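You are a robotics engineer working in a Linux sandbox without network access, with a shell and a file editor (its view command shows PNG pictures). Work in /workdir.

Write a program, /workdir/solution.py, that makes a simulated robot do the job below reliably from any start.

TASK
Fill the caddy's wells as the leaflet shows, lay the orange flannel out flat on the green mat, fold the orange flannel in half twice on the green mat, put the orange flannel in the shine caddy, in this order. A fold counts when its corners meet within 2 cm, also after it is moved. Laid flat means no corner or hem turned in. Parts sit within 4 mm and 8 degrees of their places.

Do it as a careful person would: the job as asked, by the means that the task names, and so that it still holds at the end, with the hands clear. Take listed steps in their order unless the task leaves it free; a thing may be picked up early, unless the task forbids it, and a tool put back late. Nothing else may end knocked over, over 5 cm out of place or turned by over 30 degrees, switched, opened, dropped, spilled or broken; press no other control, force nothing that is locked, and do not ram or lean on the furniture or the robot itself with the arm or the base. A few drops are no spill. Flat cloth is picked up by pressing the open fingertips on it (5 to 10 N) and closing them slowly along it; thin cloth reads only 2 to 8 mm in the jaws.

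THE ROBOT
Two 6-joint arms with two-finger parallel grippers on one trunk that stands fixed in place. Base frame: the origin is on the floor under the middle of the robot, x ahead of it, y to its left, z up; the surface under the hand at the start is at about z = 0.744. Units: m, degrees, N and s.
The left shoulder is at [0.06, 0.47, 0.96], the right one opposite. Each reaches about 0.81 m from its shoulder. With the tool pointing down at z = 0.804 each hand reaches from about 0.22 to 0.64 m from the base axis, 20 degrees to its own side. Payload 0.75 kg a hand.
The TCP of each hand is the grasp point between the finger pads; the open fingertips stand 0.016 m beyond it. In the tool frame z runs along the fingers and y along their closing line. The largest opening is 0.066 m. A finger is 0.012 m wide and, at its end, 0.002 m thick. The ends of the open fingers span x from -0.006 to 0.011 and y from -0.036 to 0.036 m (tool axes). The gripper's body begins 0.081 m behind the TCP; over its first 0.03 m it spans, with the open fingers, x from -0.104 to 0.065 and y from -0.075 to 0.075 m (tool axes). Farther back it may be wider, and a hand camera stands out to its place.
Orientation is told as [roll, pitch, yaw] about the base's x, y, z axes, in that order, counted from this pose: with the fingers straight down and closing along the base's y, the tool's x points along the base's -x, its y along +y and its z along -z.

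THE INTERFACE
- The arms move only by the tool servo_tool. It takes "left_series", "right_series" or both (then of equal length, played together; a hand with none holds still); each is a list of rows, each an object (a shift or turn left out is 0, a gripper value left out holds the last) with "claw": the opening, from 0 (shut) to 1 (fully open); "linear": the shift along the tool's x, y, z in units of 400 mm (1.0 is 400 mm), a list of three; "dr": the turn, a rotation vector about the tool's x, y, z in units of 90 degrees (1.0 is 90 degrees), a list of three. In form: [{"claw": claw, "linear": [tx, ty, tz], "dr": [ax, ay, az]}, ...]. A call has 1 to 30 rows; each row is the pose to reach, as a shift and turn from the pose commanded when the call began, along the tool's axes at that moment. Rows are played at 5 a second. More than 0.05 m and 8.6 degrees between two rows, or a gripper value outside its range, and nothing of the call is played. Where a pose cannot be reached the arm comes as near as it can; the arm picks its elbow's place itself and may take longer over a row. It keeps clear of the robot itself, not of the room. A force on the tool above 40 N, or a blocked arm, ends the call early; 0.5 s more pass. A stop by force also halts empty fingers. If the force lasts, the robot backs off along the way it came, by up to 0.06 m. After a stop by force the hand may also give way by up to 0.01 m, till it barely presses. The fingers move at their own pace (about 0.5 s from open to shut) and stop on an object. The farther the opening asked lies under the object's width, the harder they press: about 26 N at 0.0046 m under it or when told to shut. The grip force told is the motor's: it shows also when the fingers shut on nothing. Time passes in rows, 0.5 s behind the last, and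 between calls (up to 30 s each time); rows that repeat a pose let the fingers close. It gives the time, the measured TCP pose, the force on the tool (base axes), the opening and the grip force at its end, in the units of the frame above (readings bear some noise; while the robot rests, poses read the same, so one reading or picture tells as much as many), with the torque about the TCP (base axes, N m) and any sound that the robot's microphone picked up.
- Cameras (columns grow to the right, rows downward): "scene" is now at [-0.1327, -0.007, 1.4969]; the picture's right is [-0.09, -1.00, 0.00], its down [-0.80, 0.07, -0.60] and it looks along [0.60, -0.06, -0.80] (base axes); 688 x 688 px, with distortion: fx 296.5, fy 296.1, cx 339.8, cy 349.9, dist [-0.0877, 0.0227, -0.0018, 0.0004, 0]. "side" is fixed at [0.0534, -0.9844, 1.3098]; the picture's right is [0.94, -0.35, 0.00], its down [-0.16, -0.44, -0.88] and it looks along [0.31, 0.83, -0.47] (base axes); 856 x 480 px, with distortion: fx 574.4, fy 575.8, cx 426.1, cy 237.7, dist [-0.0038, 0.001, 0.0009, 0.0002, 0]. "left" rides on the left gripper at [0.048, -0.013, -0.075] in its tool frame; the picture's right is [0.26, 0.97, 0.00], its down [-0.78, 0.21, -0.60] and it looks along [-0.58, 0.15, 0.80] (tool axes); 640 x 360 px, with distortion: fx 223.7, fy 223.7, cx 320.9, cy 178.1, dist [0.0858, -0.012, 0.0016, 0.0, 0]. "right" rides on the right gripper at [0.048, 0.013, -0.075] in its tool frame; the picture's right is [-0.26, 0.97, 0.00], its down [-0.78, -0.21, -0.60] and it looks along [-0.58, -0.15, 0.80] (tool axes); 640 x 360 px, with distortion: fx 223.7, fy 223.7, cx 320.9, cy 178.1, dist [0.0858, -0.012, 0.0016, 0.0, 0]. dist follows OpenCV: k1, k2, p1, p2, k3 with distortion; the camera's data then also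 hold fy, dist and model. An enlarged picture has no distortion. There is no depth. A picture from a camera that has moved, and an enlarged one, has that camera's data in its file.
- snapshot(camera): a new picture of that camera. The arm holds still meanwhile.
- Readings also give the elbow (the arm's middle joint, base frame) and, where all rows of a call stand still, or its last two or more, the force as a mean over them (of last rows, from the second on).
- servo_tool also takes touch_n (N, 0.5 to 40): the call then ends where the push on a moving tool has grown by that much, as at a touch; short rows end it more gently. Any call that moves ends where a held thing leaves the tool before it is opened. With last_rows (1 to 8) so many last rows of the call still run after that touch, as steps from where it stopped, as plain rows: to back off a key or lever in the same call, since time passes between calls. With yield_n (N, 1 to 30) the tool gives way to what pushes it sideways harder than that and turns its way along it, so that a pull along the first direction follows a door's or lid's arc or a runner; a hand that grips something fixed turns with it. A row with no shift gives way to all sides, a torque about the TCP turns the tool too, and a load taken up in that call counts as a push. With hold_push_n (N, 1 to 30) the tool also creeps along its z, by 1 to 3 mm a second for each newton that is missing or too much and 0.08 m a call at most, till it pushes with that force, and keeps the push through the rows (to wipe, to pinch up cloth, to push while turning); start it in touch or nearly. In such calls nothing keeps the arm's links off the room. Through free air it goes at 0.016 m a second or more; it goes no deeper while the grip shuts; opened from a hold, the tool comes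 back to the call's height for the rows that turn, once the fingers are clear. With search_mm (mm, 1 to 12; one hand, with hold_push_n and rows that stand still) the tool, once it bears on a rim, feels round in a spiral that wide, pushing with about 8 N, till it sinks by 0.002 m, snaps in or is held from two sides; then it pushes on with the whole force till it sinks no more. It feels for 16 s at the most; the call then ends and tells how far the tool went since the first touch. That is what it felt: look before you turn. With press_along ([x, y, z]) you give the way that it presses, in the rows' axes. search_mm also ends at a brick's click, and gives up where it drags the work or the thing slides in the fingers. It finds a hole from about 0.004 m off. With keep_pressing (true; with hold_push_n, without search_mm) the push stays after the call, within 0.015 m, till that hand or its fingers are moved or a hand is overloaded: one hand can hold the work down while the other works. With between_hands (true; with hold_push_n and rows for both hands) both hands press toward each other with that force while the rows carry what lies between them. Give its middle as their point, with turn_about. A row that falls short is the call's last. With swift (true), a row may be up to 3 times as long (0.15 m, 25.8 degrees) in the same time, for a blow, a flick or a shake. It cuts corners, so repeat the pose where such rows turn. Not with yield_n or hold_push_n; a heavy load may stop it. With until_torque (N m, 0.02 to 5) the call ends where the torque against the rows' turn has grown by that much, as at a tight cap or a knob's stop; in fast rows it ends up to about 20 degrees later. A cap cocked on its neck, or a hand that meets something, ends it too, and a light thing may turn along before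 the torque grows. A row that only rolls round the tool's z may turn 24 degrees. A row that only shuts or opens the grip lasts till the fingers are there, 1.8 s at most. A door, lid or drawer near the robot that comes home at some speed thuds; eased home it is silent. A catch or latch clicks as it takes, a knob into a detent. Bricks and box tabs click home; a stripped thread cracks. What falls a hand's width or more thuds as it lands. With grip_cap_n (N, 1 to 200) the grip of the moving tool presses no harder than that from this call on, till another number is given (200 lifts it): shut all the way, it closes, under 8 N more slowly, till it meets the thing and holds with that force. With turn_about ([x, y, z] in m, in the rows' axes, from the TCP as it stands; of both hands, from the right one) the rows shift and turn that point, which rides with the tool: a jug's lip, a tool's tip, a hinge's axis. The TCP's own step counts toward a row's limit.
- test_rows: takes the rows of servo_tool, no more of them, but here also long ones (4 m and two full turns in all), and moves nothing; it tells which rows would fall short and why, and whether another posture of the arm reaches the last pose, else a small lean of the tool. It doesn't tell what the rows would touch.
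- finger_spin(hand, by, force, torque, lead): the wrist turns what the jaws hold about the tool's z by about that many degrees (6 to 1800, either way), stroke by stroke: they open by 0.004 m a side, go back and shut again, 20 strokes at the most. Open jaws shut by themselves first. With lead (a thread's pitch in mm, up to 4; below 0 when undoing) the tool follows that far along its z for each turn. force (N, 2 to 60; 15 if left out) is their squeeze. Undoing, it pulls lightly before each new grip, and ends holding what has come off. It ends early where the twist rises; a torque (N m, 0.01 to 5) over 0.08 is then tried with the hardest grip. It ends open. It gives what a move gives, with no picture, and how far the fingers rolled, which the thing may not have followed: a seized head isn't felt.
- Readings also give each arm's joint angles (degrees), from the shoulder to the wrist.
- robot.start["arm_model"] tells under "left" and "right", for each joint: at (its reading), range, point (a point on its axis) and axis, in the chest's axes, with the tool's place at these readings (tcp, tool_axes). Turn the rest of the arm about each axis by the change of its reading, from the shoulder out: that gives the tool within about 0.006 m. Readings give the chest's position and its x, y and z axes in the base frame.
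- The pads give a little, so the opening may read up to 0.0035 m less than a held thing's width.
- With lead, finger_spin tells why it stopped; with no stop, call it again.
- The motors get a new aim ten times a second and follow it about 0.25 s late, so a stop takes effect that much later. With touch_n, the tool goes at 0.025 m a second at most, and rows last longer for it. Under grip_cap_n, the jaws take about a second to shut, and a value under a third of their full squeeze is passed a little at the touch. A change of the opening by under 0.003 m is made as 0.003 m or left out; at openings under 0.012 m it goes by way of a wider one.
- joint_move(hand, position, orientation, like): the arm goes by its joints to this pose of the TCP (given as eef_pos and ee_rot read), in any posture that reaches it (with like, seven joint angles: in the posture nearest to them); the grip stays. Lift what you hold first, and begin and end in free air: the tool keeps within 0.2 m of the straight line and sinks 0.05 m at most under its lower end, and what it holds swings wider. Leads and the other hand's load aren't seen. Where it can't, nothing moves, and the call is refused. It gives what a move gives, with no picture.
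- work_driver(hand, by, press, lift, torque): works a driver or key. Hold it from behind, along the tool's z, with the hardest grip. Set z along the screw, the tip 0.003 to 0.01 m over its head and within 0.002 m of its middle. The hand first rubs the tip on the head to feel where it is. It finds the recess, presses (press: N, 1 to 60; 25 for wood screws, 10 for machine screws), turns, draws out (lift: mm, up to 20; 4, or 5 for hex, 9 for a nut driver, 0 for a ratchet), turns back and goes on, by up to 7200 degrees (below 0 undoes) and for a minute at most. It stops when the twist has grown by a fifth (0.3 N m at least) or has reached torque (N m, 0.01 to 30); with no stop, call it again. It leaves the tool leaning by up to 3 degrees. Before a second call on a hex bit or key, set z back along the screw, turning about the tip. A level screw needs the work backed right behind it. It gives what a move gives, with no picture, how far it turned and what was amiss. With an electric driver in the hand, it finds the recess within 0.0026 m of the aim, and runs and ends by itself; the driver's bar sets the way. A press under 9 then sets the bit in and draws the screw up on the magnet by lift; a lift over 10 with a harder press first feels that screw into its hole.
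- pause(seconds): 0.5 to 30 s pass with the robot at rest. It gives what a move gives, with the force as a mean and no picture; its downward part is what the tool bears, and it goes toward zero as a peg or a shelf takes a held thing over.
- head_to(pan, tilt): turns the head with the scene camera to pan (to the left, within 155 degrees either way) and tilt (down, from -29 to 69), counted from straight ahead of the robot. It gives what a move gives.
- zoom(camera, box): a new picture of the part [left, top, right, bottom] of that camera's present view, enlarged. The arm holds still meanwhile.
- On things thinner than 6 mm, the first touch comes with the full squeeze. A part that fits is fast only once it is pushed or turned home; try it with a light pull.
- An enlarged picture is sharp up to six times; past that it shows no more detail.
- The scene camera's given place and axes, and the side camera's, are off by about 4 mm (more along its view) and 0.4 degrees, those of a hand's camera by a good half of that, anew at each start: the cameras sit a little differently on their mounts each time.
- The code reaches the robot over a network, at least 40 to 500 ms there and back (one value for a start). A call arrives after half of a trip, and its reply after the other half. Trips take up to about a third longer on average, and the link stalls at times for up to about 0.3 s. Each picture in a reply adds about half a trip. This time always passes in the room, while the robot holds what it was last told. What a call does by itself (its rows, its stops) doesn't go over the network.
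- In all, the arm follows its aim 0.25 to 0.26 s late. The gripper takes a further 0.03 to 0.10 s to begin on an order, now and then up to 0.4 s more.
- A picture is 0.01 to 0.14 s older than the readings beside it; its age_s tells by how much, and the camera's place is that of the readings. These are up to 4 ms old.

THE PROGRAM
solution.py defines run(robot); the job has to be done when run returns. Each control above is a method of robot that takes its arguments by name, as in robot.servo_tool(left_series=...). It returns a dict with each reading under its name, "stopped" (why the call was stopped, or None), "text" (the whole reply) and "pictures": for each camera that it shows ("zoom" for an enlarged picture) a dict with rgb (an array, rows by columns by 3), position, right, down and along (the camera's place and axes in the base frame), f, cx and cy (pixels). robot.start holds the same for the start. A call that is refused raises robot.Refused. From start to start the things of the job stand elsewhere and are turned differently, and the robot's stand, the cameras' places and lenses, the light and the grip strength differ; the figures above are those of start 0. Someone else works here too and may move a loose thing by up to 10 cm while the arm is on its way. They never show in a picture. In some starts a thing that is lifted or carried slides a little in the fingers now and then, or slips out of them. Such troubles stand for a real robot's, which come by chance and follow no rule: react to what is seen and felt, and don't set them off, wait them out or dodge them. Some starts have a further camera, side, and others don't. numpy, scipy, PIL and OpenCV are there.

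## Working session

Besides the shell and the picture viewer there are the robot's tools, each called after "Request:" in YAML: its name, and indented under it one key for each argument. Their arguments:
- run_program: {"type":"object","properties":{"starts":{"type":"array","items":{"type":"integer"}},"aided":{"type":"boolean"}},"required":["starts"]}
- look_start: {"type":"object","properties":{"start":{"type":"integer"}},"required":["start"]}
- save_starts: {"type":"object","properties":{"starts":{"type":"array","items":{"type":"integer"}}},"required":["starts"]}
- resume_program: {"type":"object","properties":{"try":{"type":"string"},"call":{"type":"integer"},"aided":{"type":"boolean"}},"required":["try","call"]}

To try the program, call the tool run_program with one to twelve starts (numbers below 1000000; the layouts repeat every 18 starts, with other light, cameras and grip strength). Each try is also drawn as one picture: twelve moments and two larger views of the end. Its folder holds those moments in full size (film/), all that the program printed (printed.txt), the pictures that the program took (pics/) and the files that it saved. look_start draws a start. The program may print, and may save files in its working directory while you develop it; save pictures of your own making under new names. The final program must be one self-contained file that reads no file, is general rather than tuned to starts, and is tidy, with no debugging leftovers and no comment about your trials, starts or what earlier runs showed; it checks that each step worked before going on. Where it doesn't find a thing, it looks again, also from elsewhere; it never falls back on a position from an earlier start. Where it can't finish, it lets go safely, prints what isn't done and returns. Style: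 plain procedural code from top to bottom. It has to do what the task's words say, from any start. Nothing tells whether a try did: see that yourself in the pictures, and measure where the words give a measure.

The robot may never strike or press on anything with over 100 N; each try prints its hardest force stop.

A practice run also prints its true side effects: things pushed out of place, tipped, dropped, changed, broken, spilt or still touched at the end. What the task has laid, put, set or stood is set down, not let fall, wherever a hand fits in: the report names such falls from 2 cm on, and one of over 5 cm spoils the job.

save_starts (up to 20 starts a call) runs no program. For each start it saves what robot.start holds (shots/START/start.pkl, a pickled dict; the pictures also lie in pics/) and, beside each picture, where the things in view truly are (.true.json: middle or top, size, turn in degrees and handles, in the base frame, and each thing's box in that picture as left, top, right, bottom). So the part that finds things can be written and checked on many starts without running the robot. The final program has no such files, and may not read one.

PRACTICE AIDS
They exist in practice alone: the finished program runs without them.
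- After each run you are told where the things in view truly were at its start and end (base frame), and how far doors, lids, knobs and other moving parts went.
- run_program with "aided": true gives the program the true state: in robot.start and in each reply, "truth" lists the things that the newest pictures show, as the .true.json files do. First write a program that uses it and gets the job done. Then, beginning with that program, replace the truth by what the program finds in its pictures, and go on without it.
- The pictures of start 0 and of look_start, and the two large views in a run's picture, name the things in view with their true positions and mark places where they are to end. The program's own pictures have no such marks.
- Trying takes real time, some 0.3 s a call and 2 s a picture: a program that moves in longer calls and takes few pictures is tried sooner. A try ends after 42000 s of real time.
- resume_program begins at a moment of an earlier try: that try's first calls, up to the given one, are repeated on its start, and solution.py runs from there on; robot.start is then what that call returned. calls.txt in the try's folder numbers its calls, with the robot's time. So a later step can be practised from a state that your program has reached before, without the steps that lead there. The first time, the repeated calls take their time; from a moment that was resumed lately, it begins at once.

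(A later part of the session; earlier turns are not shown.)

```bash
cd /workdir && cat dev/dbg.py dev/e19.py dev/e17.py dev/e16.py dev/e15.py dev/build.sh dev/lg.sh
```

```text
import pickle, time, copy, base64, zlib
CALLS = []
VIEWS = []
MARKS = {}
BASE = [0]
_command = command
def command(name, **arguments):
    try:
        reply = _command(name, **arguments)
    except state["robot"].Refused as e:
        log("REFUSED", name, str(e)[:200]); raise
    if reply.get("truth"):
        state.setdefault("truth", {}).update({t["name"]: t for t in reply["truth"]})
    CALLS.append((name, arguments, {k: v for k, v in reply.items() if k not in ("pictures",)}))
    if reply.get("stopped"): log("STOPPED", name, str(reply["stopped"])[:150])
    return reply
def _keep(f):
    def g(*a, **k):
        v = f(*a, **k); VIEWS.append((len(CALLS), dict({k: x for k, x in v.items() if k != "rgb"}, truth=dict(state.get("truth", {}))))); return v
    return g
hand_view, scene_zoom, scene_view = _keep(hand_view), _keep(scene_zoom), _keep(scene_view)
def log(*a):
    with np.printoptions(precision=4, suppress=True, linewidth=250), open("log.txt", "a") as f:
        print(BASE[0] + len(CALLS), "t%.0f" % state["readings"]["clock"], *a, file=f)
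def thing(name):
    return state.get("truth", {}).get(name) or [t for t in state["robot"].start["truth"] if t["name"] == name][0]
def show(hand, tag=""):
    p, R = hand_pose(hand); g, G = state["goal"][hand]; r = state["readings"]
    log(tag, hand, p, "miss", np.round((p - g) * 1000, 1), np.round(np.degrees(turn_between(G, R)), 1), "F", r[hand + "_wrist_force"], "w", r[hand + "_grip_width"], r[hand + "_finger_force"])
def _plain():
    s = {k: v for k, v in state.items() if k not in ("robot", "lens", "readings")}
    s["lens"] = dict({k: v for k, v in state["lens"].items() if k not in ("rgb", "colours")}, shape=state["lens"]["rgb"].shape)
    s["readings"] = {k: v for k, v in state["readings"].items() if k not in ("pictures", "text", "truth")}
    return copy.deepcopy(s)
def mark(name):
    MARKS[name] = (BASE[0] + len(CALLS), _plain()); log("MARK", name); dump()
def restore(robot):
    n, s = pickle.loads(zlib.decompress(base64.b64decode(SAVED)))
    BASE[0] = n; state.update(s); state["robot"] = robot
    state["lens"]["rgb"] = np.zeros(state["lens"]["shape"], np.uint8)
    log("RESTORED", robot.start.get("clock"))
def dump():
    pickle.dump((CALLS, VIEWS, _plain()), open("log.pkl", "wb")); pickle.dump(MARKS, open("marks.pkl", "wb"))
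def guarded(f):
    def run(robot):
        try:
            f(robot)
        except Exception:
            import traceback
            log(traceback.format_exc()); print(traceback.format_exc()[-400:])
        dump()
    return run
def prepare(robot):
    begin(robot)
    key = tuple(round(float(v), 2) for v in (state["lens"]["f"], state["lens"]["cx"]))
    known = [v for k, v in pickle.loads(zlib.decompress(base64.b64decode(CACHE))).items() if k[-2:] == key]
    park(HANDS)
    if known:
        state.update(known[0])
        for hand in HANDS: state["goal"][hand] = hand_pose(hand)
        log("cached calibration")
    else:
        survey()
        for hand in HANDS:
            calibrate(hand); park([hand])
        mark("calibrated")
def cloth(tag=""):
    t = thing("orange flannel"); c = np.array(t["own_corners"])
    log("CLOTH", tag, t["lies_open"], t["own_corners"], "top", t["top_z"], "sides", np.linalg.norm(c - np.roll(c, 1, 0), axis=1))
    return c + np.r_[state["mat"][:2] - thing("green mat")["top"][:2], 0]
def look(tag, centre=None, r=0.22):
    m = state["mat"] if centre is None else centre
    scene_zoom(corners_of([m[0], m[1], 0], (r, r), MAT_Z if centre is None else centre[2]))
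    return cloth(tag)
STYLE = {"walk": (0.32, 0.87), "push": 6, "stow": 0.045, "pitch": 10}
PEEK = set()
def pairs(c): return np.round(1000 * np.sort([np.linalg.norm(a - b) for i, a in enumerate(c) for b in c[:i]]))
def seen(tag):
    f = look_at_flannel(); VIEWS[-1][1]["tag"] = tag
    c = cloth("%s area %.3f sides %s gaps %s" % (tag, f["area"] / FLANNEL ** 2, np.round(f["sides"] * 1000), np.round(f["gaps"] * 1000))); mark(tag)
    log("PAIRS", pairs(c))
    return f, c
def peek(hands, tag):
    for hand in hands:
        if tag in ("push", "shut", "up", "laid", "opened", "swept"):
            r = state["readings"]; g = state["goal"][hand]
            log("  ", tag, hand, tips_of(hand), "miss", np.round((hand_pose(hand)[0] - g[0]) * 1000, 1), "lean %.0f" % math.degrees(math.acos(min(-g[1][2, 2], 1))), "Fz", r[hand + "_wrist_force"][2], "w", r[hand + "_grip_width"], r[hand + "_finger_force"])
        if tag in PEEK and tag not in ("hang", "laid"): hand_view(hand, (140, 30, 500, 270)); VIEWS[-1][1]["tag"] = "s " + tag + " " + hand
    if tag in PEEK and tag in ("hang", "laid"):
        m = np.mean([tips_of(h) for h in hands], 0); m[2] = (m[2] + MAT_Z) / 2
        scene_zoom(corners_of([m[0], m[1], 0], (0.2, 0.2), m[2])); VIEWS[-1][1]["tag"] = "look " + tag; cloth(tag)

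_stand = stand_on_mat
TOPPLED = []
def stand_on_mat(hand, part, foot, spot, axes, things):
    if part["name"] in TOPPLED or part["name"] == "wax tin" and state["mat"][0] > 0.42:
        return _stand(hand, part, foot, spot, axes, things)
    TOPPLED.append(part["name"])
    rng = np.random.default_rng(int(state["lens"]["f"] * 100) + len(TOPPLED))
    spot = spot + [rng.uniform(-0.02, 0.08), rng.uniform(-0.03, 0.12), 0]
    carry(hand, foot, [lift(hand, foot, spot, things)], axes)
    for _ in range(200):
        lean = 0.95 * heading(rng.uniform(0, 6.3))
        tilted = tool_axes(attitude(axes)[0], lean)
        if is_free(hand, spot + 0.035 * UP - tilted @ foot, tilted): break
    carry(hand, foot, [spot + 0.08 * UP, spot + 0.035 * UP], tilted)
    withdraw(hand, part)
    log("TOPPLED", part["name"])
    return False

@guarded
def run(robot):
    prepare(robot)
    try:
        fill_wells()
    except Trouble as e:
        log("TROUBLE", e)
    mark("filled")

@guarded
def run(robot):
    prepare(robot)
    try:
        fill_wells()
    except Trouble as e:
        log("TROUBLE", e)
    mark("filled")

@guarded
def run(robot):
    prepare(robot)
    f, c = seen("look")
    PEEK.update(["hang"])
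    open_out(f)
    f, c = seen("look square")

@guarded
def run(robot):
    restore(robot)
    f, c = seen("look")
    first_fold(f); park(HANDS)
    f, c = seen("look fold1")
    PEEK.update(["up", "hang"])
    second_fold(f); park(HANDS)
    f, c = seen("look fold2")
    stow(f); park(["right"])
    scene_zoom(corners_of(state["caddy"], CADDY_HALF + 0.02, DECK_Z)); VIEWS[-1][1]["tag"] = "look end"
    log("PAIRS", pairs(cloth("end")))
#!/bin/bash
# build.sh exp.py -> dev build with logging; build.sh -> final
cd /workdir
if [ -n "$1" ]; then cat dev/[1-8][0-9]_*.py dev/dbg.py "$@" > solution.py; else cat dev/[1-9][0-9]_*.py > solution.py; fi
python3 -m py_compile solution.py && wc -l solution.py; date
#!/bin/bash
# lg.sh run : compact log
sed -E 's/np\.(int64|float64)//g; s/([0-9]\.[0-9]{4})[0-9]+/\1/g; s/  +/ /g; s/\[ /[/g' $1/log.txt | grep -v MARK | cut -c1-${2:-170}
```

```bash
cd /workdir && dev/build.sh dev/_cache.py dev/e19.py
```

```text
1891 solution.py
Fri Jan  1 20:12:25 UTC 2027
```

Request:
run_program:
  starts: [14,12,5]
  aided: true

```text
start 14: the program ran to its end; ended at 285 s after 147 calls; force stops 0; side effects: none; picture: runs/031_start14/film.png
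truly, at the start (base frame, m): wax tin middle [0.238, 0.553, 0.753], turned 164.0 degrees; dauber middle [0.225, 0.315, 0.779], turned -136.0 degrees; cream jar middle [0.325, 0.525, 0.764], turned -42.0 degrees; edge dye bottle middle [0.285, 0.388, 0.777], turned -92.0 degrees; orange flannel middle [0.476, 0.44, 0.755], its own corners [[0.515, 0.427, 0.741], [0.477, 0.344, 0.741], [0.482, 0.336, 0.743], [0.403, 0.479, 0.742]], 37% lying open; green mat top [0.345, 0.065, 0.744], turned -90.0 degrees; caddy top [0.375, -0.26, 0.746], turned -90.0 degrees; shine caddy middle [0.335, -0.26, 0.756], turned -90.0 degrees; leaflet middle [0.627, -0.01, 0.873], turned -94.0 degrees; heel dowel middle [0.372, 0.675, 0.769], turned 0.0 degrees; heel dowel middle [0.417, 0.675, 0.769], turned 0.0 degrees; steel shank middle [0.28, 0.673, 0.76], turned 0.0 degrees; cork filler middle [0.347, 0.736, 0.76], turned 0.0 degrees
truly, at the end (base frame, m): wax tin middle [0.232, -0.177, 0.759], turned 54.0 degrees; dauber middle [0.197, 0.168, 0.756], turned -35.0 degrees; cream jar middle [0.325, 0.525, 0.764], turned -42.0 degrees; edge dye bottle middle [0.285, 0.388, 0.777], turned -92.0 degrees; orange flannel middle [0.476, 0.44, 0.755], its own corners [[0.515, 0.427, 0.741], [0.477, 0.344, 0.741], [0.482, 0.336, 0.743], [0.403, 0.479, 0.742]], 37% lying open; green mat top [0.345, 0.065, 0.744], turned -90.0 degrees; caddy top [0.375, -0.26, 0.746], turned -90.0 degrees; shine caddy middle [0.335, -0.26, 0.756], turned -90.0 degrees; steel shank middle [0.28, 0.673, 0.76], turned 0.0 degrees; heel dowel middle [0.372, 0.675, 0.769], turned 0.0 degrees; rubber top piece middle [0.244, 0.735, 0.762], turned 0.0 degrees; heel dowel middle [0.417, 0.675, 0.769], turned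 0.0 degrees; cork filler middle [0.347, 0.736, 0.76], turned 0.0 degrees; toe plate middle [0.441, 0.735, 0.761], turned 0.0 degrees; dark heel lift middle [0.244, 0.823, 0.761], turned 0.0 degrees; leaflet middle [0.627, -0.01, 0.873], turned -94.0 degrees

start 12: the program ran to its end; ended at 869 s after 416 calls; force stops 13, the hardest at 53 N; side effects: none; picture: runs/031_start12/film.png
truly, at the start (base frame, m): wax tin middle [0.24, 0.217, 0.753], turned 143.0 degrees; dauber middle [0.265, 0.424, 0.779], turned 169.0 degrees; cream jar middle [0.317, 0.267, 0.764], turned -90.0 degrees; edge dye bottle middle [0.333, 0.174, 0.777], turned -100.0 degrees; orange flannel middle [0.496, 0.279, 0.756], its own corners [[0.525, 0.268, 0.741], [0.498, 0.177, 0.741], [0.547, 0.194, 0.744], [0.43, 0.31, 0.741]], 29% lying open; green mat top [0.395, -0.085, 0.744], turned -90.0 degrees; caddy top [0.425, -0.41, 0.746], turned -90.0 degrees; steel shank middle [0.33, 0.523, 0.76], turned 0.0 degrees; heel dowel middle [0.423, 0.525, 0.769], turned 0.0 degrees; heel dowel middle [0.468, 0.525, 0.769], turned 0.0 degrees; cork filler middle [0.397, 0.586, 0.76], turned 0.0 degrees; rubber top piece middle [0.294, 0.585, 0.762], turned 0.0 degrees
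truly, at the end (base frame, m): wax tin middle [0.282, -0.328, 0.759], turned 126.0 degrees; dauber middle [0.28, -0.39, 0.785], turned -62.0 degrees; cream jar middle [0.28, -0.447, 0.77], turned 72.0 degrees; edge dye bottle middle [0.352, 0.013, 0.761], turned -11.0 degrees; orange flannel middle [0.495, 0.279, 0.756], its own corners [[0.525, 0.268, 0.741], [0.498, 0.177, 0.741], [0.547, 0.194, 0.743], [0.43, 0.31, 0.741]], 30% lying open; green mat top [0.395, -0.085, 0.744], turned -90.0 degrees; caddy top [0.425, -0.41, 0.746], turned -90.0 degrees; shine caddy middle [0.385, -0.41, 0.756], turned -90.0 degrees; rubber top piece middle [0.294, 0.585, 0.762], turned 0.0 degrees; dark heel lift middle [0.294, 0.673, 0.761], turned 0.0 degrees; dark heel lift middle [0.394, 0.673, 0.761], turned 0.0 degrees; cork filler middle [0.397, 0.586, 0.76], turned 0.0 degrees; steel shank middle [0.33, 0.523, 0.76], turned 0.0 degrees; parts board middle [0.395, 0.665, 0.756], turned -90.0 degrees; heel dowel middle [0.423, 0.525, 0.769], turned 0.0 degrees; leather sole middle [0.395, 0.773, 0.768], turned 0.0 degrees

start 5: the program ran to its end; ended at 332 s after 233 calls; force stops 0; side effects: caddy bottle is still touched; picture: runs/031_start5/film.png
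truly, at the start (base frame, m): wax tin middle [0.352, 0.513, 0.753], turned 90.0 degrees; dauber middle [0.337, 0.302, 0.779], turned -141.0 degrees; cream jar middle [0.345, 0.402, 0.764], turned -33.0 degrees; edge dye bottle middle [0.435, 0.313, 0.777], turned 137.0 degrees; orange flannel middle [0.593, 0.403, 0.756], its own corners [[0.616, 0.38, 0.741], [0.583, 0.298, 0.741], [0.624, 0.305, 0.742], [0.514, 0.458, 0.741]], 32% lying open; green mat top [0.445, 0.065, 0.744], turned -90.0 degrees; caddy top [0.475, -0.26, 0.746], turned -90.0 degrees; shine caddy middle [0.435, -0.26, 0.756], turned -90.0 degrees; steel shank middle [0.38, 0.673, 0.76], turned 0.0 degrees; heel dowel middle [0.473, 0.675, 0.769], turned 0.0 degrees; heel dowel middle [0.518, 0.675, 0.769], turned 0.0 degrees
truly, at the end (base frame, m): wax tin middle [0.332, -0.177, 0.759], turned 8.0 degrees; dauber middle [0.331, -0.241, 0.785], turned -22.0 degrees; cream jar middle [0.331, -0.298, 0.77], turned -128.0 degrees; edge dye bottle middle [0.081, 0.153, 0.085], turned -19.0 degrees; orange flannel middle [0.593, 0.403, 0.756], its own corners [[0.616, 0.38, 0.741], [0.583, 0.298, 0.741], [0.624, 0.305, 0.742], [0.514, 0.458, 0.741]], 32% lying open; green mat top [0.445, 0.065, 0.744], turned -90.0 degrees; caddy top [0.475, -0.26, 0.746], turned -90.0 degrees; steel shank middle [0.38, 0.673, 0.76], turned 0.0 degrees; rubber top piece middle [0.344, 0.735, 0.762], turned 0.0 degrees; heel dowel middle [0.473, 0.675, 0.769], turned 0.0 degrees; cork filler middle [0.447, 0.736, 0.76], turned 0.0 degrees; dark heel lift middle [0.344, 0.823, 0.761], turned 0.0 degrees; toe half middle [0.478, -0.698, 0.761], turned 0.0 degrees; heel dowel middle [0.518, 0.675, 0.769], turned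 0.0 degrees; dark heel lift middle [0.444, 0.823, 0.761], turned 0.0 degrees; toe half middle [0.477, -0.782, 0.761], turned 0.0 degrees
```

```bash
cd /workdir; ls -d runs/* | tail -3; for r in $(ls -d runs/* | tail -3); do echo == $r; dev/lg.sh $r 150 | grep -E "SEEN|STAND|TIPPED|TOPPLED|TROUBLE|Error|WELLS|STOPPED|CLOSE" | head -60; done
```

```text
runs/031_start12
runs/031_start14
runs/031_start5
== runs/031_start12
5 t8 WELLS [] [('0.34', array([-3., 2.])), ('0.30', array([-8., 7.])), ('0.11', array([-9., 9.])), ('0.15', array([-2., 3.]))]
7 t8 SEEN wax tin 0 0.71 [0.2384 0.2207 0.74 ] [0. 0. 1.] [0.24, 0.217, 0.753] 0
10 t15 CLOSE left wax tin 0.91 [0.2328 0.218 0.74 ] [0. 0. 1.] [0.24, 0.217, 0.753]
12 t18 CLOSE left wax tin 0.94 [0.2337 0.2175 0.74 ] [0. 0. 1.] [0.24, 0.217, 0.753]
24 t39 TOPPLED wax tin
27 t45 WELLS [] [('0.34', array([-3., 2.])), ('0.30', array([-8., 7.])), ('0.03', array([1., -2.])), ('0.15', array([-2., 3.]))]
29 t45 SEEN wax tin 0 0.88 [0.3755 -0.0618 0.744 ] [0. 0. 1.] [0.376, -0.066, 0.757] 0
32 t54 CLOSE right wax tin 0.94 [0.3745 -0.0615 0.744 ] [0. 0. 1.] [0.376, -0.066, 0.757]
34 t56 CLOSE right wax tin 0.91 [0.3742 -0.0611 0.744 ] [0. 0. 1.] [0.376, -0.066, 0.757]
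56 t86 WELLS [0] [('0.84', array([-0., 0.])), ('0.29', array([-8., 8.])), ('0.10', array([-9., 8.])), ('0.15', array([-2., 3.]))]
58 t86 SEEN dauber 0 0.78 [0.2629 0.4279 0.74 ] [0. 0. 1.] [0.265, 0.424, 0.779] 0
61 t93 CLOSE left dauber 0.62 [0.254 0.4243 0.74 ] [0. 0. 1.] [0.265, 0.424, 0.779]
63 t94 CLOSE left dauber 0.66 [0.2543 0.424 0.74 ] [0. 0. 1.] [0.265, 0.424, 0.779]
77 t119 TOPPLED dauber
80 t124 WELLS [0] [('0.83', array([-0., 0.])), ('0.29', array([-8., 7.])), ('0.11', array([-9., 8.])), ('0.14', array([-2., 3.]))]
82 t124 SEEN dauber 0 0.35 [0.6074 0.485 0.74 ] [0. 0. 1.] [0.323, 0.146, 0.752] 96
82 t124 SEEN dauber 0 0.74 [0.3209 0.1488 0.74 ] [0.848 -0.5299 0. ] [0.323, 0.146, 0.752] 96
82 t124 STAND UP left -0.6108 0
85 t141 CLOSE left dauber 0.75 [0.3185 0.1458 0.74 ] [0.848 -0.5299 0. ] [0.323, 0.146, 0.752]
86 t143 STOPPED servo_tool stopped in row 5 (left hand): the force on the tool passed its limit at 48 N (the readings are from after the stop); the co
87 t143 CLOSE left dauber 0.74 [0.3189 0.1458 0.74 ] [0.848 -0.5299 0. ] [0.323, 0.146, 0.752]
88 t145 STOPPED servo_tool stopped in row 3 (left hand): the force on the tool passed its limit at 48 N (the readings are from after the stop); the co
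89 t147 STOPPED servo_tool stopped in row 5 (left hand): the force on the tool passed its limit at 49 N (the readings are from after the stop); the co
95 t155 WELLS [0] [('0.84', array([-0., 0.])), ('0.29', array([-8., 8.])), ('0.10', array([-9., 9.])), ('0.15', array([-2., 3.]))]
97 t155 SEEN dauber 0 0.36 [0.6074 0.485 0.74 ] [0. 0. 1.] [0.323, 0.146, 0.752] 96
97 t155 SEEN dauber 0 0.76 [0.321 0.1489 0.74 ] [0.848 -0.5299 0. ] [0.323, 0.146, 0.752] 96
97 t155 STAND UP left -0.6108 0
100 t170 CLOSE left dauber 0.73 [0.3185 0.1461 0.74 ] [0.848 -0.5299 0. ] [0.323, 0.146, 0.752]
101 t173 STOPPED servo_tool stopped in row 5 (left hand): the force on the tool passed its limit at 45 N (the readings are from after the stop); the c
102 t173 CLOSE left dauber 0.75 [0.3188 0.1461 0.74 ] [0.848 -0.5299 0. ] [0.323, 0.146, 0.752]
103 t175 STOPPED servo_tool stopped in row 3 (left hand): the force on the tool passed its limit at 46 N (the readings are from after the stop); the c
104 t177 STOPPED servo_tool stopped in row 5 (left hand): the force on the tool passed its limit at 49 N (the readings are from after the stop); the c
110 t185 WELLS [0] [('0.84', array([-0., 0.])), ('0.28', array([-8., 7.])), ('0.03', array([1., -2.])), ('0.15', array([-2., 3.]))]
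112 t185 SEEN dauber 0 0.35 [0.6073 0.4849 0.74 ] [0. 0. 1.] [0.323, 0.146, 0.752] 96
112 t185 SEEN dauber 0 0.76 [0.3212 0.1488 0.74 ] [0.848 -0.5299 0. ] [0.323, 0.146, 0.752] 96
112 t185 STAND UP left -0.6108 0
115 t200 CLOSE left dauber 0.75 [0.3184 0.1459 0.74 ] [0.848 -0.5299 0. ] [0.323, 0.146, 0.752]
116 t203 STOPPED servo_tool stopped in row 5 (left hand): the force on the tool passed its limit at 48 N (the readings are from after the stop); the c
117 t203 CLOSE left dauber 0.75 [0.3188 0.1458 0.74 ] [0.848 -0.5299 0. ] [0.323, 0.146, 0.752]
118 t205 STOPPED servo_tool stopped in row 3 (left hand): the force on the tool passed its limit at 41 N (the readings are from after the stop); the c
119 t207 STOPPED servo_tool stopped in row 5 (left hand): the force on the tool passed its limit at 53 N (the readings are from after the stop); the c
125 t215 WELLS [0] [('0.84', array([-0., 0.])), ('0.28', array([-8., 7.])), ('0.03', array([3., -3.])), ('0.15', array([-2., 3.]))]
127 t215 SEEN dauber 0 0.35 [0.6071 0.4848 0.74 ] [0. 0. 1.] [0.323, 0.146, 0.752] 96
127 t215 SEEN dauber 0 0.78 [0.3212 0.1492 0.74 ] [0.848 -0.5299 0. ] [0.323, 0.146, 0.752] 96
127 t215 STAND UP left -0.6108 0
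130 t232 CLOSE left dauber 0.76 [0.3185 0.146 0.74 ] [0.848 -0.5299 0. ] [0.323, 0.146, 0.752]
131 t234 STOPPED servo_tool stopped in row 5 (left hand): the force on the tool passed its limit at 41 N (the readings are from after the stop); the c
132 t234 CLOSE left dauber 0.77 [0.3189 0.146 0.74 ] [0.848 -0.5299 0. ] [0.323, 0.146, 0.752]
133 t236 STOPPED servo_tool stopped in row 3 (left hand): the force on the tool passed its limit at 41 N (the readings are from after the stop); the c
134 t238 STOPPED servo_tool stopped in row 5 (left hand): the force on the tool passed its limit at 47 N (the readings are from after the stop); the c
140 t246 WELLS [0] [('0.84', array([-0., 0.])), ('0.30', array([-8., 8.])), ('0.10', array([-9., 8.])), ('0.15', array([-2., 3.]))]
142 t246 SEEN dauber 0 0.35 [0.6073 0.4848 0.74 ] [0. 0. 1.] [0.323, 0.146, 0.752] 96
142 t246 SEEN dauber 0 0.80 [0.3212 0.1491 0.74 ] [0.848 -0.5299 0. ] [0.323, 0.146, 0.752] 96
142 t246 STAND UP left -0.6108 0
145 t263 CLOSE left dauber 0.76 [0.3184 0.1459 0.74 ] [0.848 -0.5299 0. ] [0.323, 0.146, 0.752]
147 t265 CLOSE left dauber 0.75 [0.3194 0.1454 0.74 ] [0.848 -0.5299 0. ] [0.323, 0.146, 0.752]
151 t270 STOPPED servo_tool stopped in row 3 (left hand): the force on the tool passed its limit at 50 N (the readings are from after the stop); the c
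157 t278 WELLS [0] [('0.84', array([-0., 0.])), ('0.29', array([-8., 8.])), ('0.11', array([-9., 8.])), ('0.14', array([-2., 3.]))]
159 t278 SEEN dauber 0 0.35 [0.6072 0.4848 0.74 ] [0. 0. 1.] [0.323, 0.146, 0.752] 96
159 t278 SEEN dauber 0 0.78 [0.3212 0.1491 0.74 ] [0.848 -0.5299 0. ] [0.323, 0.146, 0.752] 96
== runs/031_start14
5 t8 WELLS [] [('0.19', array([-6., 3.])), ('0.18', array([-6., 4.])), ('0.14', array([-9., 8.])), ('0.09', array([5., -8.]))]
7 t8 SEEN wax tin 0 0.71 [0.232 0.5551 0.74 ] [0. 0. 1.] [0.238, 0.553, 0.753] 0
10 t14 CLOSE left wax tin 0.91 [0.2365 0.5556 0.74 ] [0. 0. 1.] [0.238, 0.553, 0.753]
12 t16 CLOSE left wax tin 0.93 [0.2364 0.5554 0.74 ] [0. 0. 1.] [0.238, 0.553, 0.753]
27 t41 TOPPLED wax tin
30 t48 WELLS [] [('0.19', array([-6., 3.])), ('0.18', array([-6., 4.])), ('0.15', array([-9., 9.])), ('0.09', array([5., -8.]))]
32 t48 SEEN wax tin 0 0.89 [0.2741 -0.0578 0.744 ] [0. 0. 1.] [0.28, -0.059, 0.757] 0
35 t56 CLOSE right wax tin 0.95 [0.2759 -0.0574 0.744 ] [0. 0. 1.] [0.28, -0.059, 0.757]
37 t57 CLOSE right wax tin 0.94 [0.276 -0.0571 0.744 ] [0. 0. 1.] [0.28, -0.059, 0.757]
62 t89 WELLS [0] [('0.50', array([-1., 0.])), ('0.18', array([-6., 4.])), ('0.14', array([-9., 8.])), ('0.08', array([5., -8.]))]
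64 t89 SEEN dauber 0 0.58 [0.22 0.3175 0.74 ] [0. 0. 1.] [0.225, 0.315, 0.779] 0
67 t95 CLOSE left dauber 0.66 [0.2228 0.3173 0.74 ] [0. 0. 1.] [0.225, 0.315, 0.779]
69 t96 CLOSE left dauber 0.69 [0.2228 0.3174 0.74 ] [0. 0. 1.] [0.225, 0.315, 0.779]
83 t116 TOPPLED dauber
86 t122 WELLS [0] [('0.50', array([-1., 0.])), ('0.18', array([-6., 4.])), ('0.14', array([-9., 8.])), ('0.08', array([5., -8.]))]
88 t122 SEEN dauber 0 0.28 [0.5354 -0.0964 0.74 ] [0. 0. 1.] [0.197, 0.167, 0.756] 96
88 t122 SEEN dauber 0 0.41 [0.5808 -0.1006 0.74 ] [0.9994 0.0349 0. ] [0.197, 0.167, 0.756] 96
89 t122 SEEN dauber 1 0.41 [0.2226 -0.1375 0.759 ] [0. 0. 1.] [0.197, 0.167, 0.756] 96
89 t122 SEEN dauber 1 0.40 [0.2364 -0.2352 0.759 ] [0.9903 -0.1392 0. ] [0.197, 0.167, 0.756] 96
91 t146 SEEN dauber 2 0.42 [0.2814 0.4138 0.74 ] [0. 0. 1.] [0.198, 0.167, 0.756] 96
91 t146 SEEN dauber 2 0.26 [0.3706 0.4804 0.74 ] [-0.3746 -0.9272 0. ] [0.198, 0.167, 0.756] 96
93 t149 SEEN dauber 3 0.17 [0.3021 0.3916 0.74 ] [0. 0. 1.] [0.197, 0.167, 0.756] 96
93 t149 SEEN dauber 3 0.19 [0.2859 0.3829 0.74 ] [0.0698 0.9976 0. ] [0.197, 0.167, 0.756] 96
95 t153 SEEN dauber 4 0.16 [0.186 0.1461 0.744 ] [0. 0. 1.] [0.197, 0.167, 0.756] 96
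95 t153 SEEN dauber 4 0.13 [0.187 0.1356 0.744 ] [0.2419 0.9703 0. ] [0.197, 0.167, 0.756] 96
98 t163 SEEN dauber 5 0.60 [0.2296 -0.1603 0.759 ] [0. 0. 1.] [0.197, 0.167, 0.756] 96
101 t167 CLOSE right dauber 0.04 [0.2234 -0.1761 0.759 ] [0. 0. 1.] [0.197, 0.168, 0.756]
107 t176 WELLS [0] [('0.50', array([-1., 0.])), ('0.19', array([-6., 4.])), ('0.13', array([-9., 8.])), ('0.09', array([5., -8.]))]
109 t176 SEEN dauber 0 0.29 [0.5355 -0.0965 0.74 ] [0. 0. 1.] [0.197, 0.168, 0.756] 96
109 t176 SEEN dauber 0 0.41 [0.5806 -0.1007 0.74 ] [1. 0. 0.] [0.197, 0.168, 0.756] 96
110 t176 SEEN dauber 1 0.41 [0.2225 -0.1377 0.759 ] [0. 0. 1.] [0.197, 0.168, 0.756] 96
110 t176 SEEN dauber 1 0.39 [0.2365 -0.2352 0.759 ] [0.9903 -0.1392 0. ] [0.197, 0.168, 0.756] 96
112 t200 SEEN dauber 2 0.48 [0.2815 0.4132 0.74 ] [0. 0. 1.] [0.197, 0.168, 0.756] 96
115 t203 CLOSE left dauber 0.15 [0.2707 0.3969 0.74 ] [0. 0. 1.] [0.197, 0.168, 0.756]
121 t209 WELLS [0] [('0.49', array([-1., 0.])), ('0.19', array([-6., 4.])), ('0.13', array([-9., 9.])), ('0.08', array([5., -8.]))]
123 t209 SEEN dauber 0 0.28 [0.5354 -0.0964 0.74 ] [0. 0. 1.] [0.197, 0.168, 0.756] 96
123 t209 SEEN dauber 0 0.41 [0.581 -0.1005 0.74 ] [0.9994 0.0349 0. ] [0.197, 0.168, 0.756] 96
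124 t209 SEEN dauber 1 0.41 [0.2225 -0.1376 0.759 ] [0. 0. 1.] [0.197, 0.168, 0.756] 96
124 t209 SEEN dauber 1 0.38 [0.2364 -0.2352 0.759 ] [0.9903 -0.1392 0. ] [0.197, 0.168, 0.756] 96
126 t233 SEEN dauber 2 0.23 [0.3285 0.5274 0.74 ] [0. 0. 1.] [0.197, 0.168, 0.756] 96
126 t233 SEEN dauber 2 0.25 [0.3713 0.4806 0.74 ] [-0.3746 -0.9272 0. ] [0.197, 0.168, 0.756] 96
128 t237 SEEN dauber 3 0.16 [0.302 0.3913 0.74 ] [0. 0. 1.] [0.197, 0.168, 0.756] 96
128 t237 SEEN dauber 3 0.18 [0.2849 0.3841 0.74 ] [0.1392 0.9903 0. ] [0.197, 0.168, 0.756] 96
130 t240 SEEN dauber 4 0.21 [0.1943 0.1612 0.744 ] [0. 0. 1.] [0.197, 0.168, 0.756] 96
130 t240 SEEN dauber 4 0.14 [0.1888 0.1423 0.744 ] [0.2756 0.9613 0. ] [0.197, 0.168, 0.756] 96
133 t251 SEEN dauber 5 0.35 [0.2875 -0.1548 0.746 ] [0. 0. 1.] [0.197, 0.168, 0.756] 96
133 t251 SEEN dauber 5 0.36 [0.261 -0.1724 0.759 ] [0.0349 -0.9994 0. ] [0.197, 0.168, 0.756] 96
135 t254 SEEN dauber 6 0.35 [0.2328 -0.302 0.759 ] [0. 0. 1.] [0.197, 0.168, 0.756] 96
135 t254 SEEN dauber 6 0.35 [0.3101 -0.3703 0.746 ] [-0.9994 0.0349 0. ] [0.197, 0.168, 0.756] 96
138 t264 SEEN dauber 7 0.37 [0.5616 0.6033 0.74 ] [0. 0. 1.] [0.197, 0.168, 0.756] 96
138 t264 SEEN dauber 7 0.33 [0.4885 0.4983 0.74 ] [0.848 -0.5299 0. ] [0.197, 0.168, 0.756] 96
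140 t268 SEEN dauber 8 0.17 [0.4679 0.4137 0.74 ] [0. 0. 1.] [0.197, 0.168, 0.756] 96
140 t268 SEEN dauber 8 0.26 [0.4944 0.4097 0.74 ] [0.6691 -0.7431 0. ] [0.197, 0.168, 0.756] 96
142 t271 SEEN dauber 9 0.16 [0.5537 0.0794 0.74 ] [0. 0. 1.] [0.197, 0.168, 0.756] 96
142 t271 SEEN dauber 9 0.36 [0.5678 0.0332 0.74 ] [-0.5299 -0.848 0. ] [0.197, 0.168, 0.756] 96
145 t282 SEEN dauber 10 0.29 [0.5578 0.002 0.74 ] [0. 0. 1.] [0.197, 0.168, 0.756] 96
145 t282 SEEN dauber 10 0.38 [0.5378 -0.1347 0.74 ] [0.0698 0.9976 0. ] [0.197, 0.168, 0.756] 96
147 t285 SEEN dauber 11 0.34 [0.4254 -0.3656 0.746 ] [0. 0. 1.] [0.197, 0.168, 0.756] 96
147 t285 SEEN dauber 11 0.38 [0.4604 -0.2139 0.746 ] [0.2419 0.9703 0. ] [0.197, 0.168, 0.756] 96
147 t285 TROUBLE the dauber was not found
== runs/031_start5
5 t8 WELLS [] [('0.32', array([-3., 1.])), ('0.27', array([-8., 5.])), ('0.12', array([-8., 6.])), ('0.08', array([-1., 1.]))]
7 t8 SEEN wax tin 0 0.84 [0.3536 0.5138 0.74 ] [0. 0. 1.] [0.352, 0.513, 0.753] 0
10 t13 CLOSE left wax tin 0.89 [0.3522 0.5134 0.74 ] [0. 0. 1.] [0.352, 0.513, 0.753]
12 t15 CLOSE left wax tin 0.83 [0.3523 0.5132 0.74 ] [0. 0. 1.] [0.352, 0.513, 0.753]
30 t48 CLOSE right wax tin 0.94 [0.3219 -0.0115 0.744 ] [0. 0. 1.] [0.321, -0.012, 0.757]
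32 t50 CLOSE right wax tin 0.90 [0.3215 -0.0113 0.744 ] [0. 0. 1.] [0.321, -0.012, 0.757]
56 t78 WELLS [0] [('0.87', array([-1., 1.])), ('0.28', array([-8., 5.])), ('0.13', array([-8., 6.])), ('0.07', array([-2., 2.]))]
58 t78 SEEN dauber 0 0.72 [0.3382 0.3029 0.74 ] [0. 0. 1.] [0.337, 0.302, 0.779] 0
61 t84 CLOSE left dauber 0.70 [0.3376 0.3029 0.74 ] [0. 0. 1.] [0.337, 0.302, 0.779]
63 t85 CLOSE left dauber 0.70 [0.3376 0.3025 0.74 ] [0. 0. 1.] [0.337, 0.302, 0.779]
75 t102 TOPPLED dauber
78 t107 WELLS [0] [('0.86', array([-1., 1.])), ('0.28', array([-9., 5.])), ('0.12', array([-9., 6.])), ('0.07', array([-2., 2.]))]
80 t107 SEEN dauber 0 0.23 [0.5338 0.3678 0.74 ] [0. 0. 1.] [0.345, 0.158, 0.756] 96
80 t107 SEEN dauber 0 0.70 [0.3451 0.1586 0.744 ] [-0.2419 0.9703 0. ] [0.345, 0.158, 0.756] 96
80 t107 STAND UP left -0.6108 0
83 t126 CLOSE left dauber 0.78 [0.3437 0.1575 0.744 ] [-0.2756 0.9613 0. ] [0.345, 0.158, 0.756]
85 t127 CLOSE left dauber 0.74 [0.3439 0.1584 0.744 ] [-0.2419 0.9703 0. ] [0.345, 0.158, 0.756]
91 t134 TIPPED 90.0 1.9
103 t157 WELLS [0] [('0.86', array([-1., 1.])), ('0.27', array([-8., 5.])), ('0.12', array([-9., 6.])), ('0.08', array([-2., 1.]))]
105 t157 SEEN dauber 0 0.73 [0.3227 -0.0168 0.744 ] [0. 0. 1.] [0.323, -0.017, 0.783] 0
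108 t164 CLOSE right dauber 0.70 [0.3235 -0.0153 0.744 ] [0. 0. 1.] [0.323, -0.017, 0.783]
110 t165 CLOSE right dauber 0.67 [0.3233 -0.0158 0.744 ] [0. 0. 1.] [0.323, -0.017, 0.783]
134 t193 WELLS [0, 1] [('0.86', array([-1., 1.])), ('0.72', array([-1., -1.])), ('0.12', array([-9., 6.])), ('0.08', array([-1., 2.]))]
136 t193 SEEN cream jar 0 0.83 [0.3466 0.4028 0.74 ] [0. 0. 1.] [0.345, 0.402, 0.764] 0
139 t198 CLOSE left cream jar 0.86 [0.3445 0.4022 0.74 ] [0. 0. 1.] [0.345, 0.402, 0.764]
141 t200 CLOSE left cream jar 0.86 [0.3449 0.4023 0.74 ] [0. 0. 1.] [0.345, 0.402, 0.764]
155 t219 TOPPLED cream jar
158 t225 WELLS [0, 1] [('0.86', array([-1., 0.])), ('0.72', array([-2., -1.])), ('0.11', array([-9., 6.])), ('0.08', array([-2., 2.]))]
160 t225 SEEN cream jar 0 0.80 [0.3857 0.0818 0.744 ] [0. 0. 1.] [0.386, 0.081, 0.768] 0
163 t231 CLOSE left cream jar 0.81 [0.385 0.0817 0.744 ] [0. 0. 1.] [0.386, 0.081, 0.768]
165 t232 CLOSE left cream jar 0.81 [0.3856 0.0814 0.744 ] [0. 0. 1.] [0.386, 0.081, 0.768]
183 t259 CLOSE right cream jar 0.85 [0.3192 -0.0143 0.744 ] [0. 0. 1.] [0.319, -0.014, 0.768]
185 t260 CLOSE right cream jar 0.87 [0.3193 -0.0136 0.744 ] [0. 0. 1.] [0.319, -0.014, 0.768]
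208 t289 WELLS [0, 1, 2] [('0.87', array([-1., 0.])), ('0.74', array([-2., -1.])), ('0.87', array([-2., -0.])), ('0.07', array([-1., 1.]))]
210 t289 SEEN edge dye bottle 0 0.80 [0.4375 0.3135 0.74 ] [0. 0. 1.] [0.435, 0.313, 0.777] 0
213 t294 CLOSE left edge dye bottle 0.69 [0.4356 0.3129 0.74 ] [0. 0. 1.] [0.435, 0.313, 0.777]
215 t295 CLOSE left edge dye bottle 0.69 [0.4357 0.3126 0.74 ] [0. 0. 1.] [0.435, 0.313, 0.777]
227 t313 TOPPLED edge dye bottle
230 t318 WELLS [0, 1, 2] [('0.85', array([-1., 0.])), ('0.74', array([-2., -1.])), ('0.87', array([-2., -0.])), ('0.07', array([-2., 2.]))]
232 t318 SEEN edge dye bottle 0 0.24 [0.6573 0.5715 0.74 ] [0. 0. 1.] [0.082, 0.153, 0.085] 155
232 t318 SEEN edge dye bottle 0 0.31 [0.5026 0.4593 0.74 ] [-0.866 -0.5 0. ] [0.082, 0.153, 0.085] 155
233 t318 SEEN edge dye bottle 1 0.57 [0.6575 -0.1158 0.74 ] [0. 0. 1.] [0.081, 0.153, 0.085] 155
233 t318 TROUBLE the edge dye bottle is out of reach
```

```bash
cd /workdir && dev/lg.sh runs/031_start12 150 | awk '$1>159' | grep -E "SEEN|STAND|TIPPED|TOPPLED|TROUBLE|Error|STOPPED|CLOSE|gripped|stood" | grep -v "SEEN dauber 0 0.3" | cut -c1-130 | head -70
```

```text
162 t295 CLOSE left dauber 0.73 [0.3184 0.1458 0.74 ] [0.848 -0.5299 0. ] [0.323, 0.146, 0.752]
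164 t298 CLOSE left dauber 0.72 [0.3195 0.1454 0.74 ] [0.848 -0.5299 0. ] [0.323, 0.146, 0.752]
171 t306 gripped left [0.3138 0.1521 0.7593] miss [2.2 1.7 -2.6] [0.4 -0.7 0. ] F [-4.6, 0.3, 8.5] w 0.0262 32.3
172 t308 TIPPED 90.0 1.9
177 t318 stood left [0.3328 0.0004 0.7788] miss [11.9 12.7 -17.9] [2. -0.1 1.9] F [-5.0, 8.8, 7.1] w 0.0262 31.9
185 t330 SEEN dauber 0 0.78 [0.3339 0.0005 0.744 ] [0. 0. 1.] [0.335, -0.003, 0.783] 0
188 t338 CLOSE right dauber 0.69 [0.3325 0.001 0.744 ] [0. 0. 1.] [0.335, -0.003, 0.783]
190 t340 CLOSE right dauber 0.71 [0.3332 0.0018 0.744 ] [0. 0. 1.] [0.335, -0.003, 0.783]
196 t348 gripped right [0.3348 0.0049 0.7776] miss [0.1 0.5 -0.4] [0.1 0.2 -0.4] F [-1.7, -3.4, 3.0] w 0.0264 32.5
216 t374 SEEN cream jar 0 0.82 [0.3155 0.2716 0.74 ] [0. 0. 1.] [0.317, 0.267, 0.764] 0
219 t382 CLOSE left cream jar 0.88 [0.3089 0.2694 0.74 ] [0. 0. 1.] [0.317, 0.267, 0.764]
221 t384 CLOSE left cream jar 0.89 [0.3091 0.2694 0.74 ] [0. 0. 1.] [0.317, 0.267, 0.764]
227 t392 gripped left [0.3105 0.2674 0.7747] miss [-1. -0.1 0.7] [-0.1 0.2 -0.3] F [1.5, -2.7, 5.2] w 0.0427 32.6
234 t404 TOPPLED cream jar
239 t410 SEEN cream jar 0 0.30 [0.3374 0.0565 0.744 ] [0. 0. 1.] [0.341, 0.063, 0.766] 90
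239 t410 SEEN cream jar 0 0.76 [0.339 0.0665 0.744 ] [-0.6947 0.7193 0. ] [0.341, 0.063, 0.766] 90
239 t410 STAND UP left -0.4363 0
243 t434 CLOSE left cream jar 0.75 [0.3353 0.0653 0.744 ] [-0.6947 0.7193 0. ] [0.341, 0.063, 0.766]
245 t436 CLOSE left cream jar 0.80 [0.3358 0.0651 0.744 ] [-0.6947 0.7193 0. ] [0.341, 0.063, 0.766]
252 t445 gripped left [0.3305 0.0701 0.7743] miss [0.6 -1.1 1.4] [-0. 0.1 0.2] F [0.5, 1.1, -0.1] w 0.0427 32.4
253 t447 TIPPED 82.0 1.9
258 t458 stood left [0.323 -0.0135 0.7776] miss [1.8 -2.2 -23.6] [-0.5 -0.2 0.5] F [-6.7, 5.2, 5.8] w 0.0427 32.5
266 t469 SEEN cream jar 0 0.85 [0.3241 -0.0172 0.744 ] [0. 0. 1.] [0.325, -0.021, 0.768] 0
269 t477 CLOSE right cream jar 0.82 [0.323 -0.0175 0.744 ] [0. 0. 1.] [0.325, -0.021, 0.768]
271 t479 CLOSE right cream jar 0.85 [0.3228 -0.0166 0.744 ] [0. 0. 1.] [0.325, -0.021, 0.768]
278 t488 gripped right [0.3238 -0.0136 0.7765] miss [-0.6 0.4 -1.5] [0.1 -0.1 0.2] F [5.4, 7.7, -0.5] w 0.0428 33.1
298 t515 SEEN edge dye bottle 0 0.30 [0.6251 0.4696 0.74 ] [0. 0. 1.] [0.493, 0.163, 0.757] 90
298 t515 SEEN edge dye bottle 0 0.39 [0.6392 0.4808 0.74 ] [-0.9272 -0.3746 0. ] [0.493, 0.163, 0.757] 90
299 t515 SEEN edge dye bottle 1 0.32 [0.6071 -0.2042 0.74 ] [0. 0. 1.] [0.493, 0.163, 0.757] 90
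299 t515 SEEN edge dye bottle 1 0.38 [0.2833 -0.3187 0.759 ] [0.6428 0.766 0. ] [0.493, 0.163, 0.757] 90
301 t544 SEEN edge dye bottle 2 0.14 [0.2313 0.3014 0.74 ] [0. 0. 1.] [0.493, 0.163, 0.757] 90
301 t544 SEEN edge dye bottle 2 0.23 [0.3772 0.368 0.74 ] [0.7431 0.6691 0. ] [0.493, 0.163, 0.757] 90
303 t548 SEEN edge dye bottle 3 0.09 [0.2235 0.2312 0.74 ] [0. 0. 1.] [0.493, 0.163, 0.757] 90
303 t548 SEEN edge dye bottle 3 0.32 [0.2661 0.09 0.744 ] [-0.9976 -0.0698 0. ] [0.493, 0.163, 0.757] 90
306 t560 SEEN edge dye bottle 4 0.30 [0.1973 -0.0786 0.74 ] [0. 0. 1.] [0.493, 0.163, 0.757] 90
306 t560 SEEN edge dye bottle 4 0.29 [0.258 0.0652 0.744 ] [-0.9976 0.0698 0. ] [0.493, 0.163, 0.757] 90
308 t564 SEEN edge dye bottle 5 0.42 [0.3464 -0.2733 0.74 ] [0. 0. 1.] [0.493, 0.163, 0.757] 90
308 t564 SEEN edge dye bottle 5 0.39 [0.2706 -0.3358 0.759 ] [0.866 0.5 0. ] [0.493, 0.163, 0.757] 90
310 t569 SEEN edge dye bottle 6 0.40 [0.2722 -0.451 0.759 ] [0. 0. 1.] [0.493, 0.163, 0.757] 90
310 t569 SEEN edge dye bottle 6 0.46 [0.2637 -0.3258 0.759 ] [-0.829 0.5592 0. ] [0.493, 0.163, 0.757] 90
313 t579 SEEN edge dye bottle 7 0.21 [0.5208 0.2717 0.74 ] [0. 0. 1.] [0.493, 0.163, 0.757] 90
313 t579 SEEN edge dye bottle 7 0.35 [0.5078 0.3226 0.74 ] [0.9397 0.342 0. ] [0.493, 0.163, 0.757] 90
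315 t583 SEEN edge dye bottle 8 0.41 [0.478 0.175 0.74 ] [0. 0. 1.] [0.493, 0.163, 0.757] 90
315 t583 SEEN edge dye bottle 8 0.63 [0.4878 0.167 0.74 ] [0.5878 -0.809 0. ] [0.493, 0.163, 0.757] 90
315 t583 STAND UP left -0.2094 0
318 t589 CLOSE left edge dye bottle 0.59 [0.4895 0.1656 0.74 ] [0.5592 -0.829 0. ] [0.493, 0.163, 0.757]
320 t591 CLOSE left edge dye bottle 0.58 [0.4908 0.1646 0.74 ] [0.5878 -0.809 0. ] [0.493, 0.163, 0.757]
325 t597 gripped left [0.4943 0.1598 0.7605] miss [-0.8 1.1 -4.2] [0.3 0.3 -0.2] F [14.2, -11.3, -0.4] w 0.0291 26.7
326 t599 TIPPED 78.0 1.9
334 t613 TOPPLED edge dye bottle
339 t620 SEEN edge dye bottle 0 0.30 [0.6251 0.4696 0.74 ] [0. 0. 1.] [0.352, 0.013, 0.761] 90
339 t620 SEEN edge dye bottle 0 0.50 [0.3504 0.0171 0.744 ] [-0.2079 -0.9781 0. ] [0.352, 0.013, 0.761] 90
340 t620 SEEN edge dye bottle 1 0.32 [0.6071 -0.2042 0.74 ] [0. 0. 1.] [0.352, 0.013, 0.761] 90
340 t620 SEEN edge dye bottle 1 0.37 [0.2834 -0.3186 0.759 ] [0.6428 0.766 0. ] [0.352, 0.013, 0.761] 90
342 t647 SEEN edge dye bottle 2 0.12 [0.2434 0.3077 0.74 ] [0. 0. 1.] [0.352, 0.013, 0.761] 90
342 t647 SEEN edge dye bottle 2 0.20 [0.37 0.3592 0.74 ] [0.7431 0.6691 0. ] [0.352, 0.013, 0.761] 90
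344 t652 SEEN edge dye bottle 3 0.12 [0.2802 0.0847 0.744 ] [0. 0. 1.] [0.352, 0.013, 0.761] 90
344 t652 SEEN edge dye bottle 3 0.29 [0.3419 0.0908 0.744 ] [-1. 0. 0.] [0.352, 0.013, 0.761] 90
347 t663 SEEN edge dye bottle 4 0.31 [0.1973 -0.0761 0.74 ] [0. 0. 1.] [0.352, 0.013, 0.761] 90
347 t663 SEEN edge dye bottle 4 0.57 [0.3499 0.0173 0.744 ] [-0.1736 -0.9848 0. ] [0.352, 0.013, 0.761] 90
347 t663 STAND UP right -0.6108 0
350 t673 CLOSE right edge dye bottle 0.51 [0.3477 0.0171 0.744 ] [-0.1736 -0.9848 0. ] [0.352, 0.013, 0.761]
359 t686 SEEN edge dye bottle 0 0.30 [0.6592 0.4883 0.74 ] [0. 0. 1.] [0.352, 0.013, 0.761] 90
359 t686 SEEN edge dye bottle 0 0.39 [0.6393 0.4809 0.74 ] [-0.9272 -0.3746 0. ] [0.352, 0.013, 0.761] 90
360 t686 SEEN edge dye bottle 1 0.33 [0.607 -0.2042 0.74 ] [0. 0. 1.] [0.352, 0.013, 0.761] 90
360 t686 SEEN edge dye bottle 1 0.37 [0.283 -0.3193 0.759 ] [0.6691 0.7431 0. ] [0.352, 0.013, 0.761] 90
362 t711 SEEN edge dye bottle 2 0.10 [0.2408 0.3131 0.74 ] [0. 0. 1.] [0.352, 0.013, 0.761] 90
362 t711 SEEN edge dye bottle 2 0.19 [0.3685 0.358 0.74 ] [0.6157 0.788 0. ] [0.352, 0.013, 0.761] 90
364 t715 SEEN edge dye bottle 3 0.12 [0.2811 0.083 0.744 ] [0. 0. 1.] [0.352, 0.013, 0.761] 90
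364 t715 SEEN edge dye bottle 3 0.29 [0.3422 0.0912 0.744 ] [-1. 0. 0.] [0.352, 0.013, 0.761] 90
```

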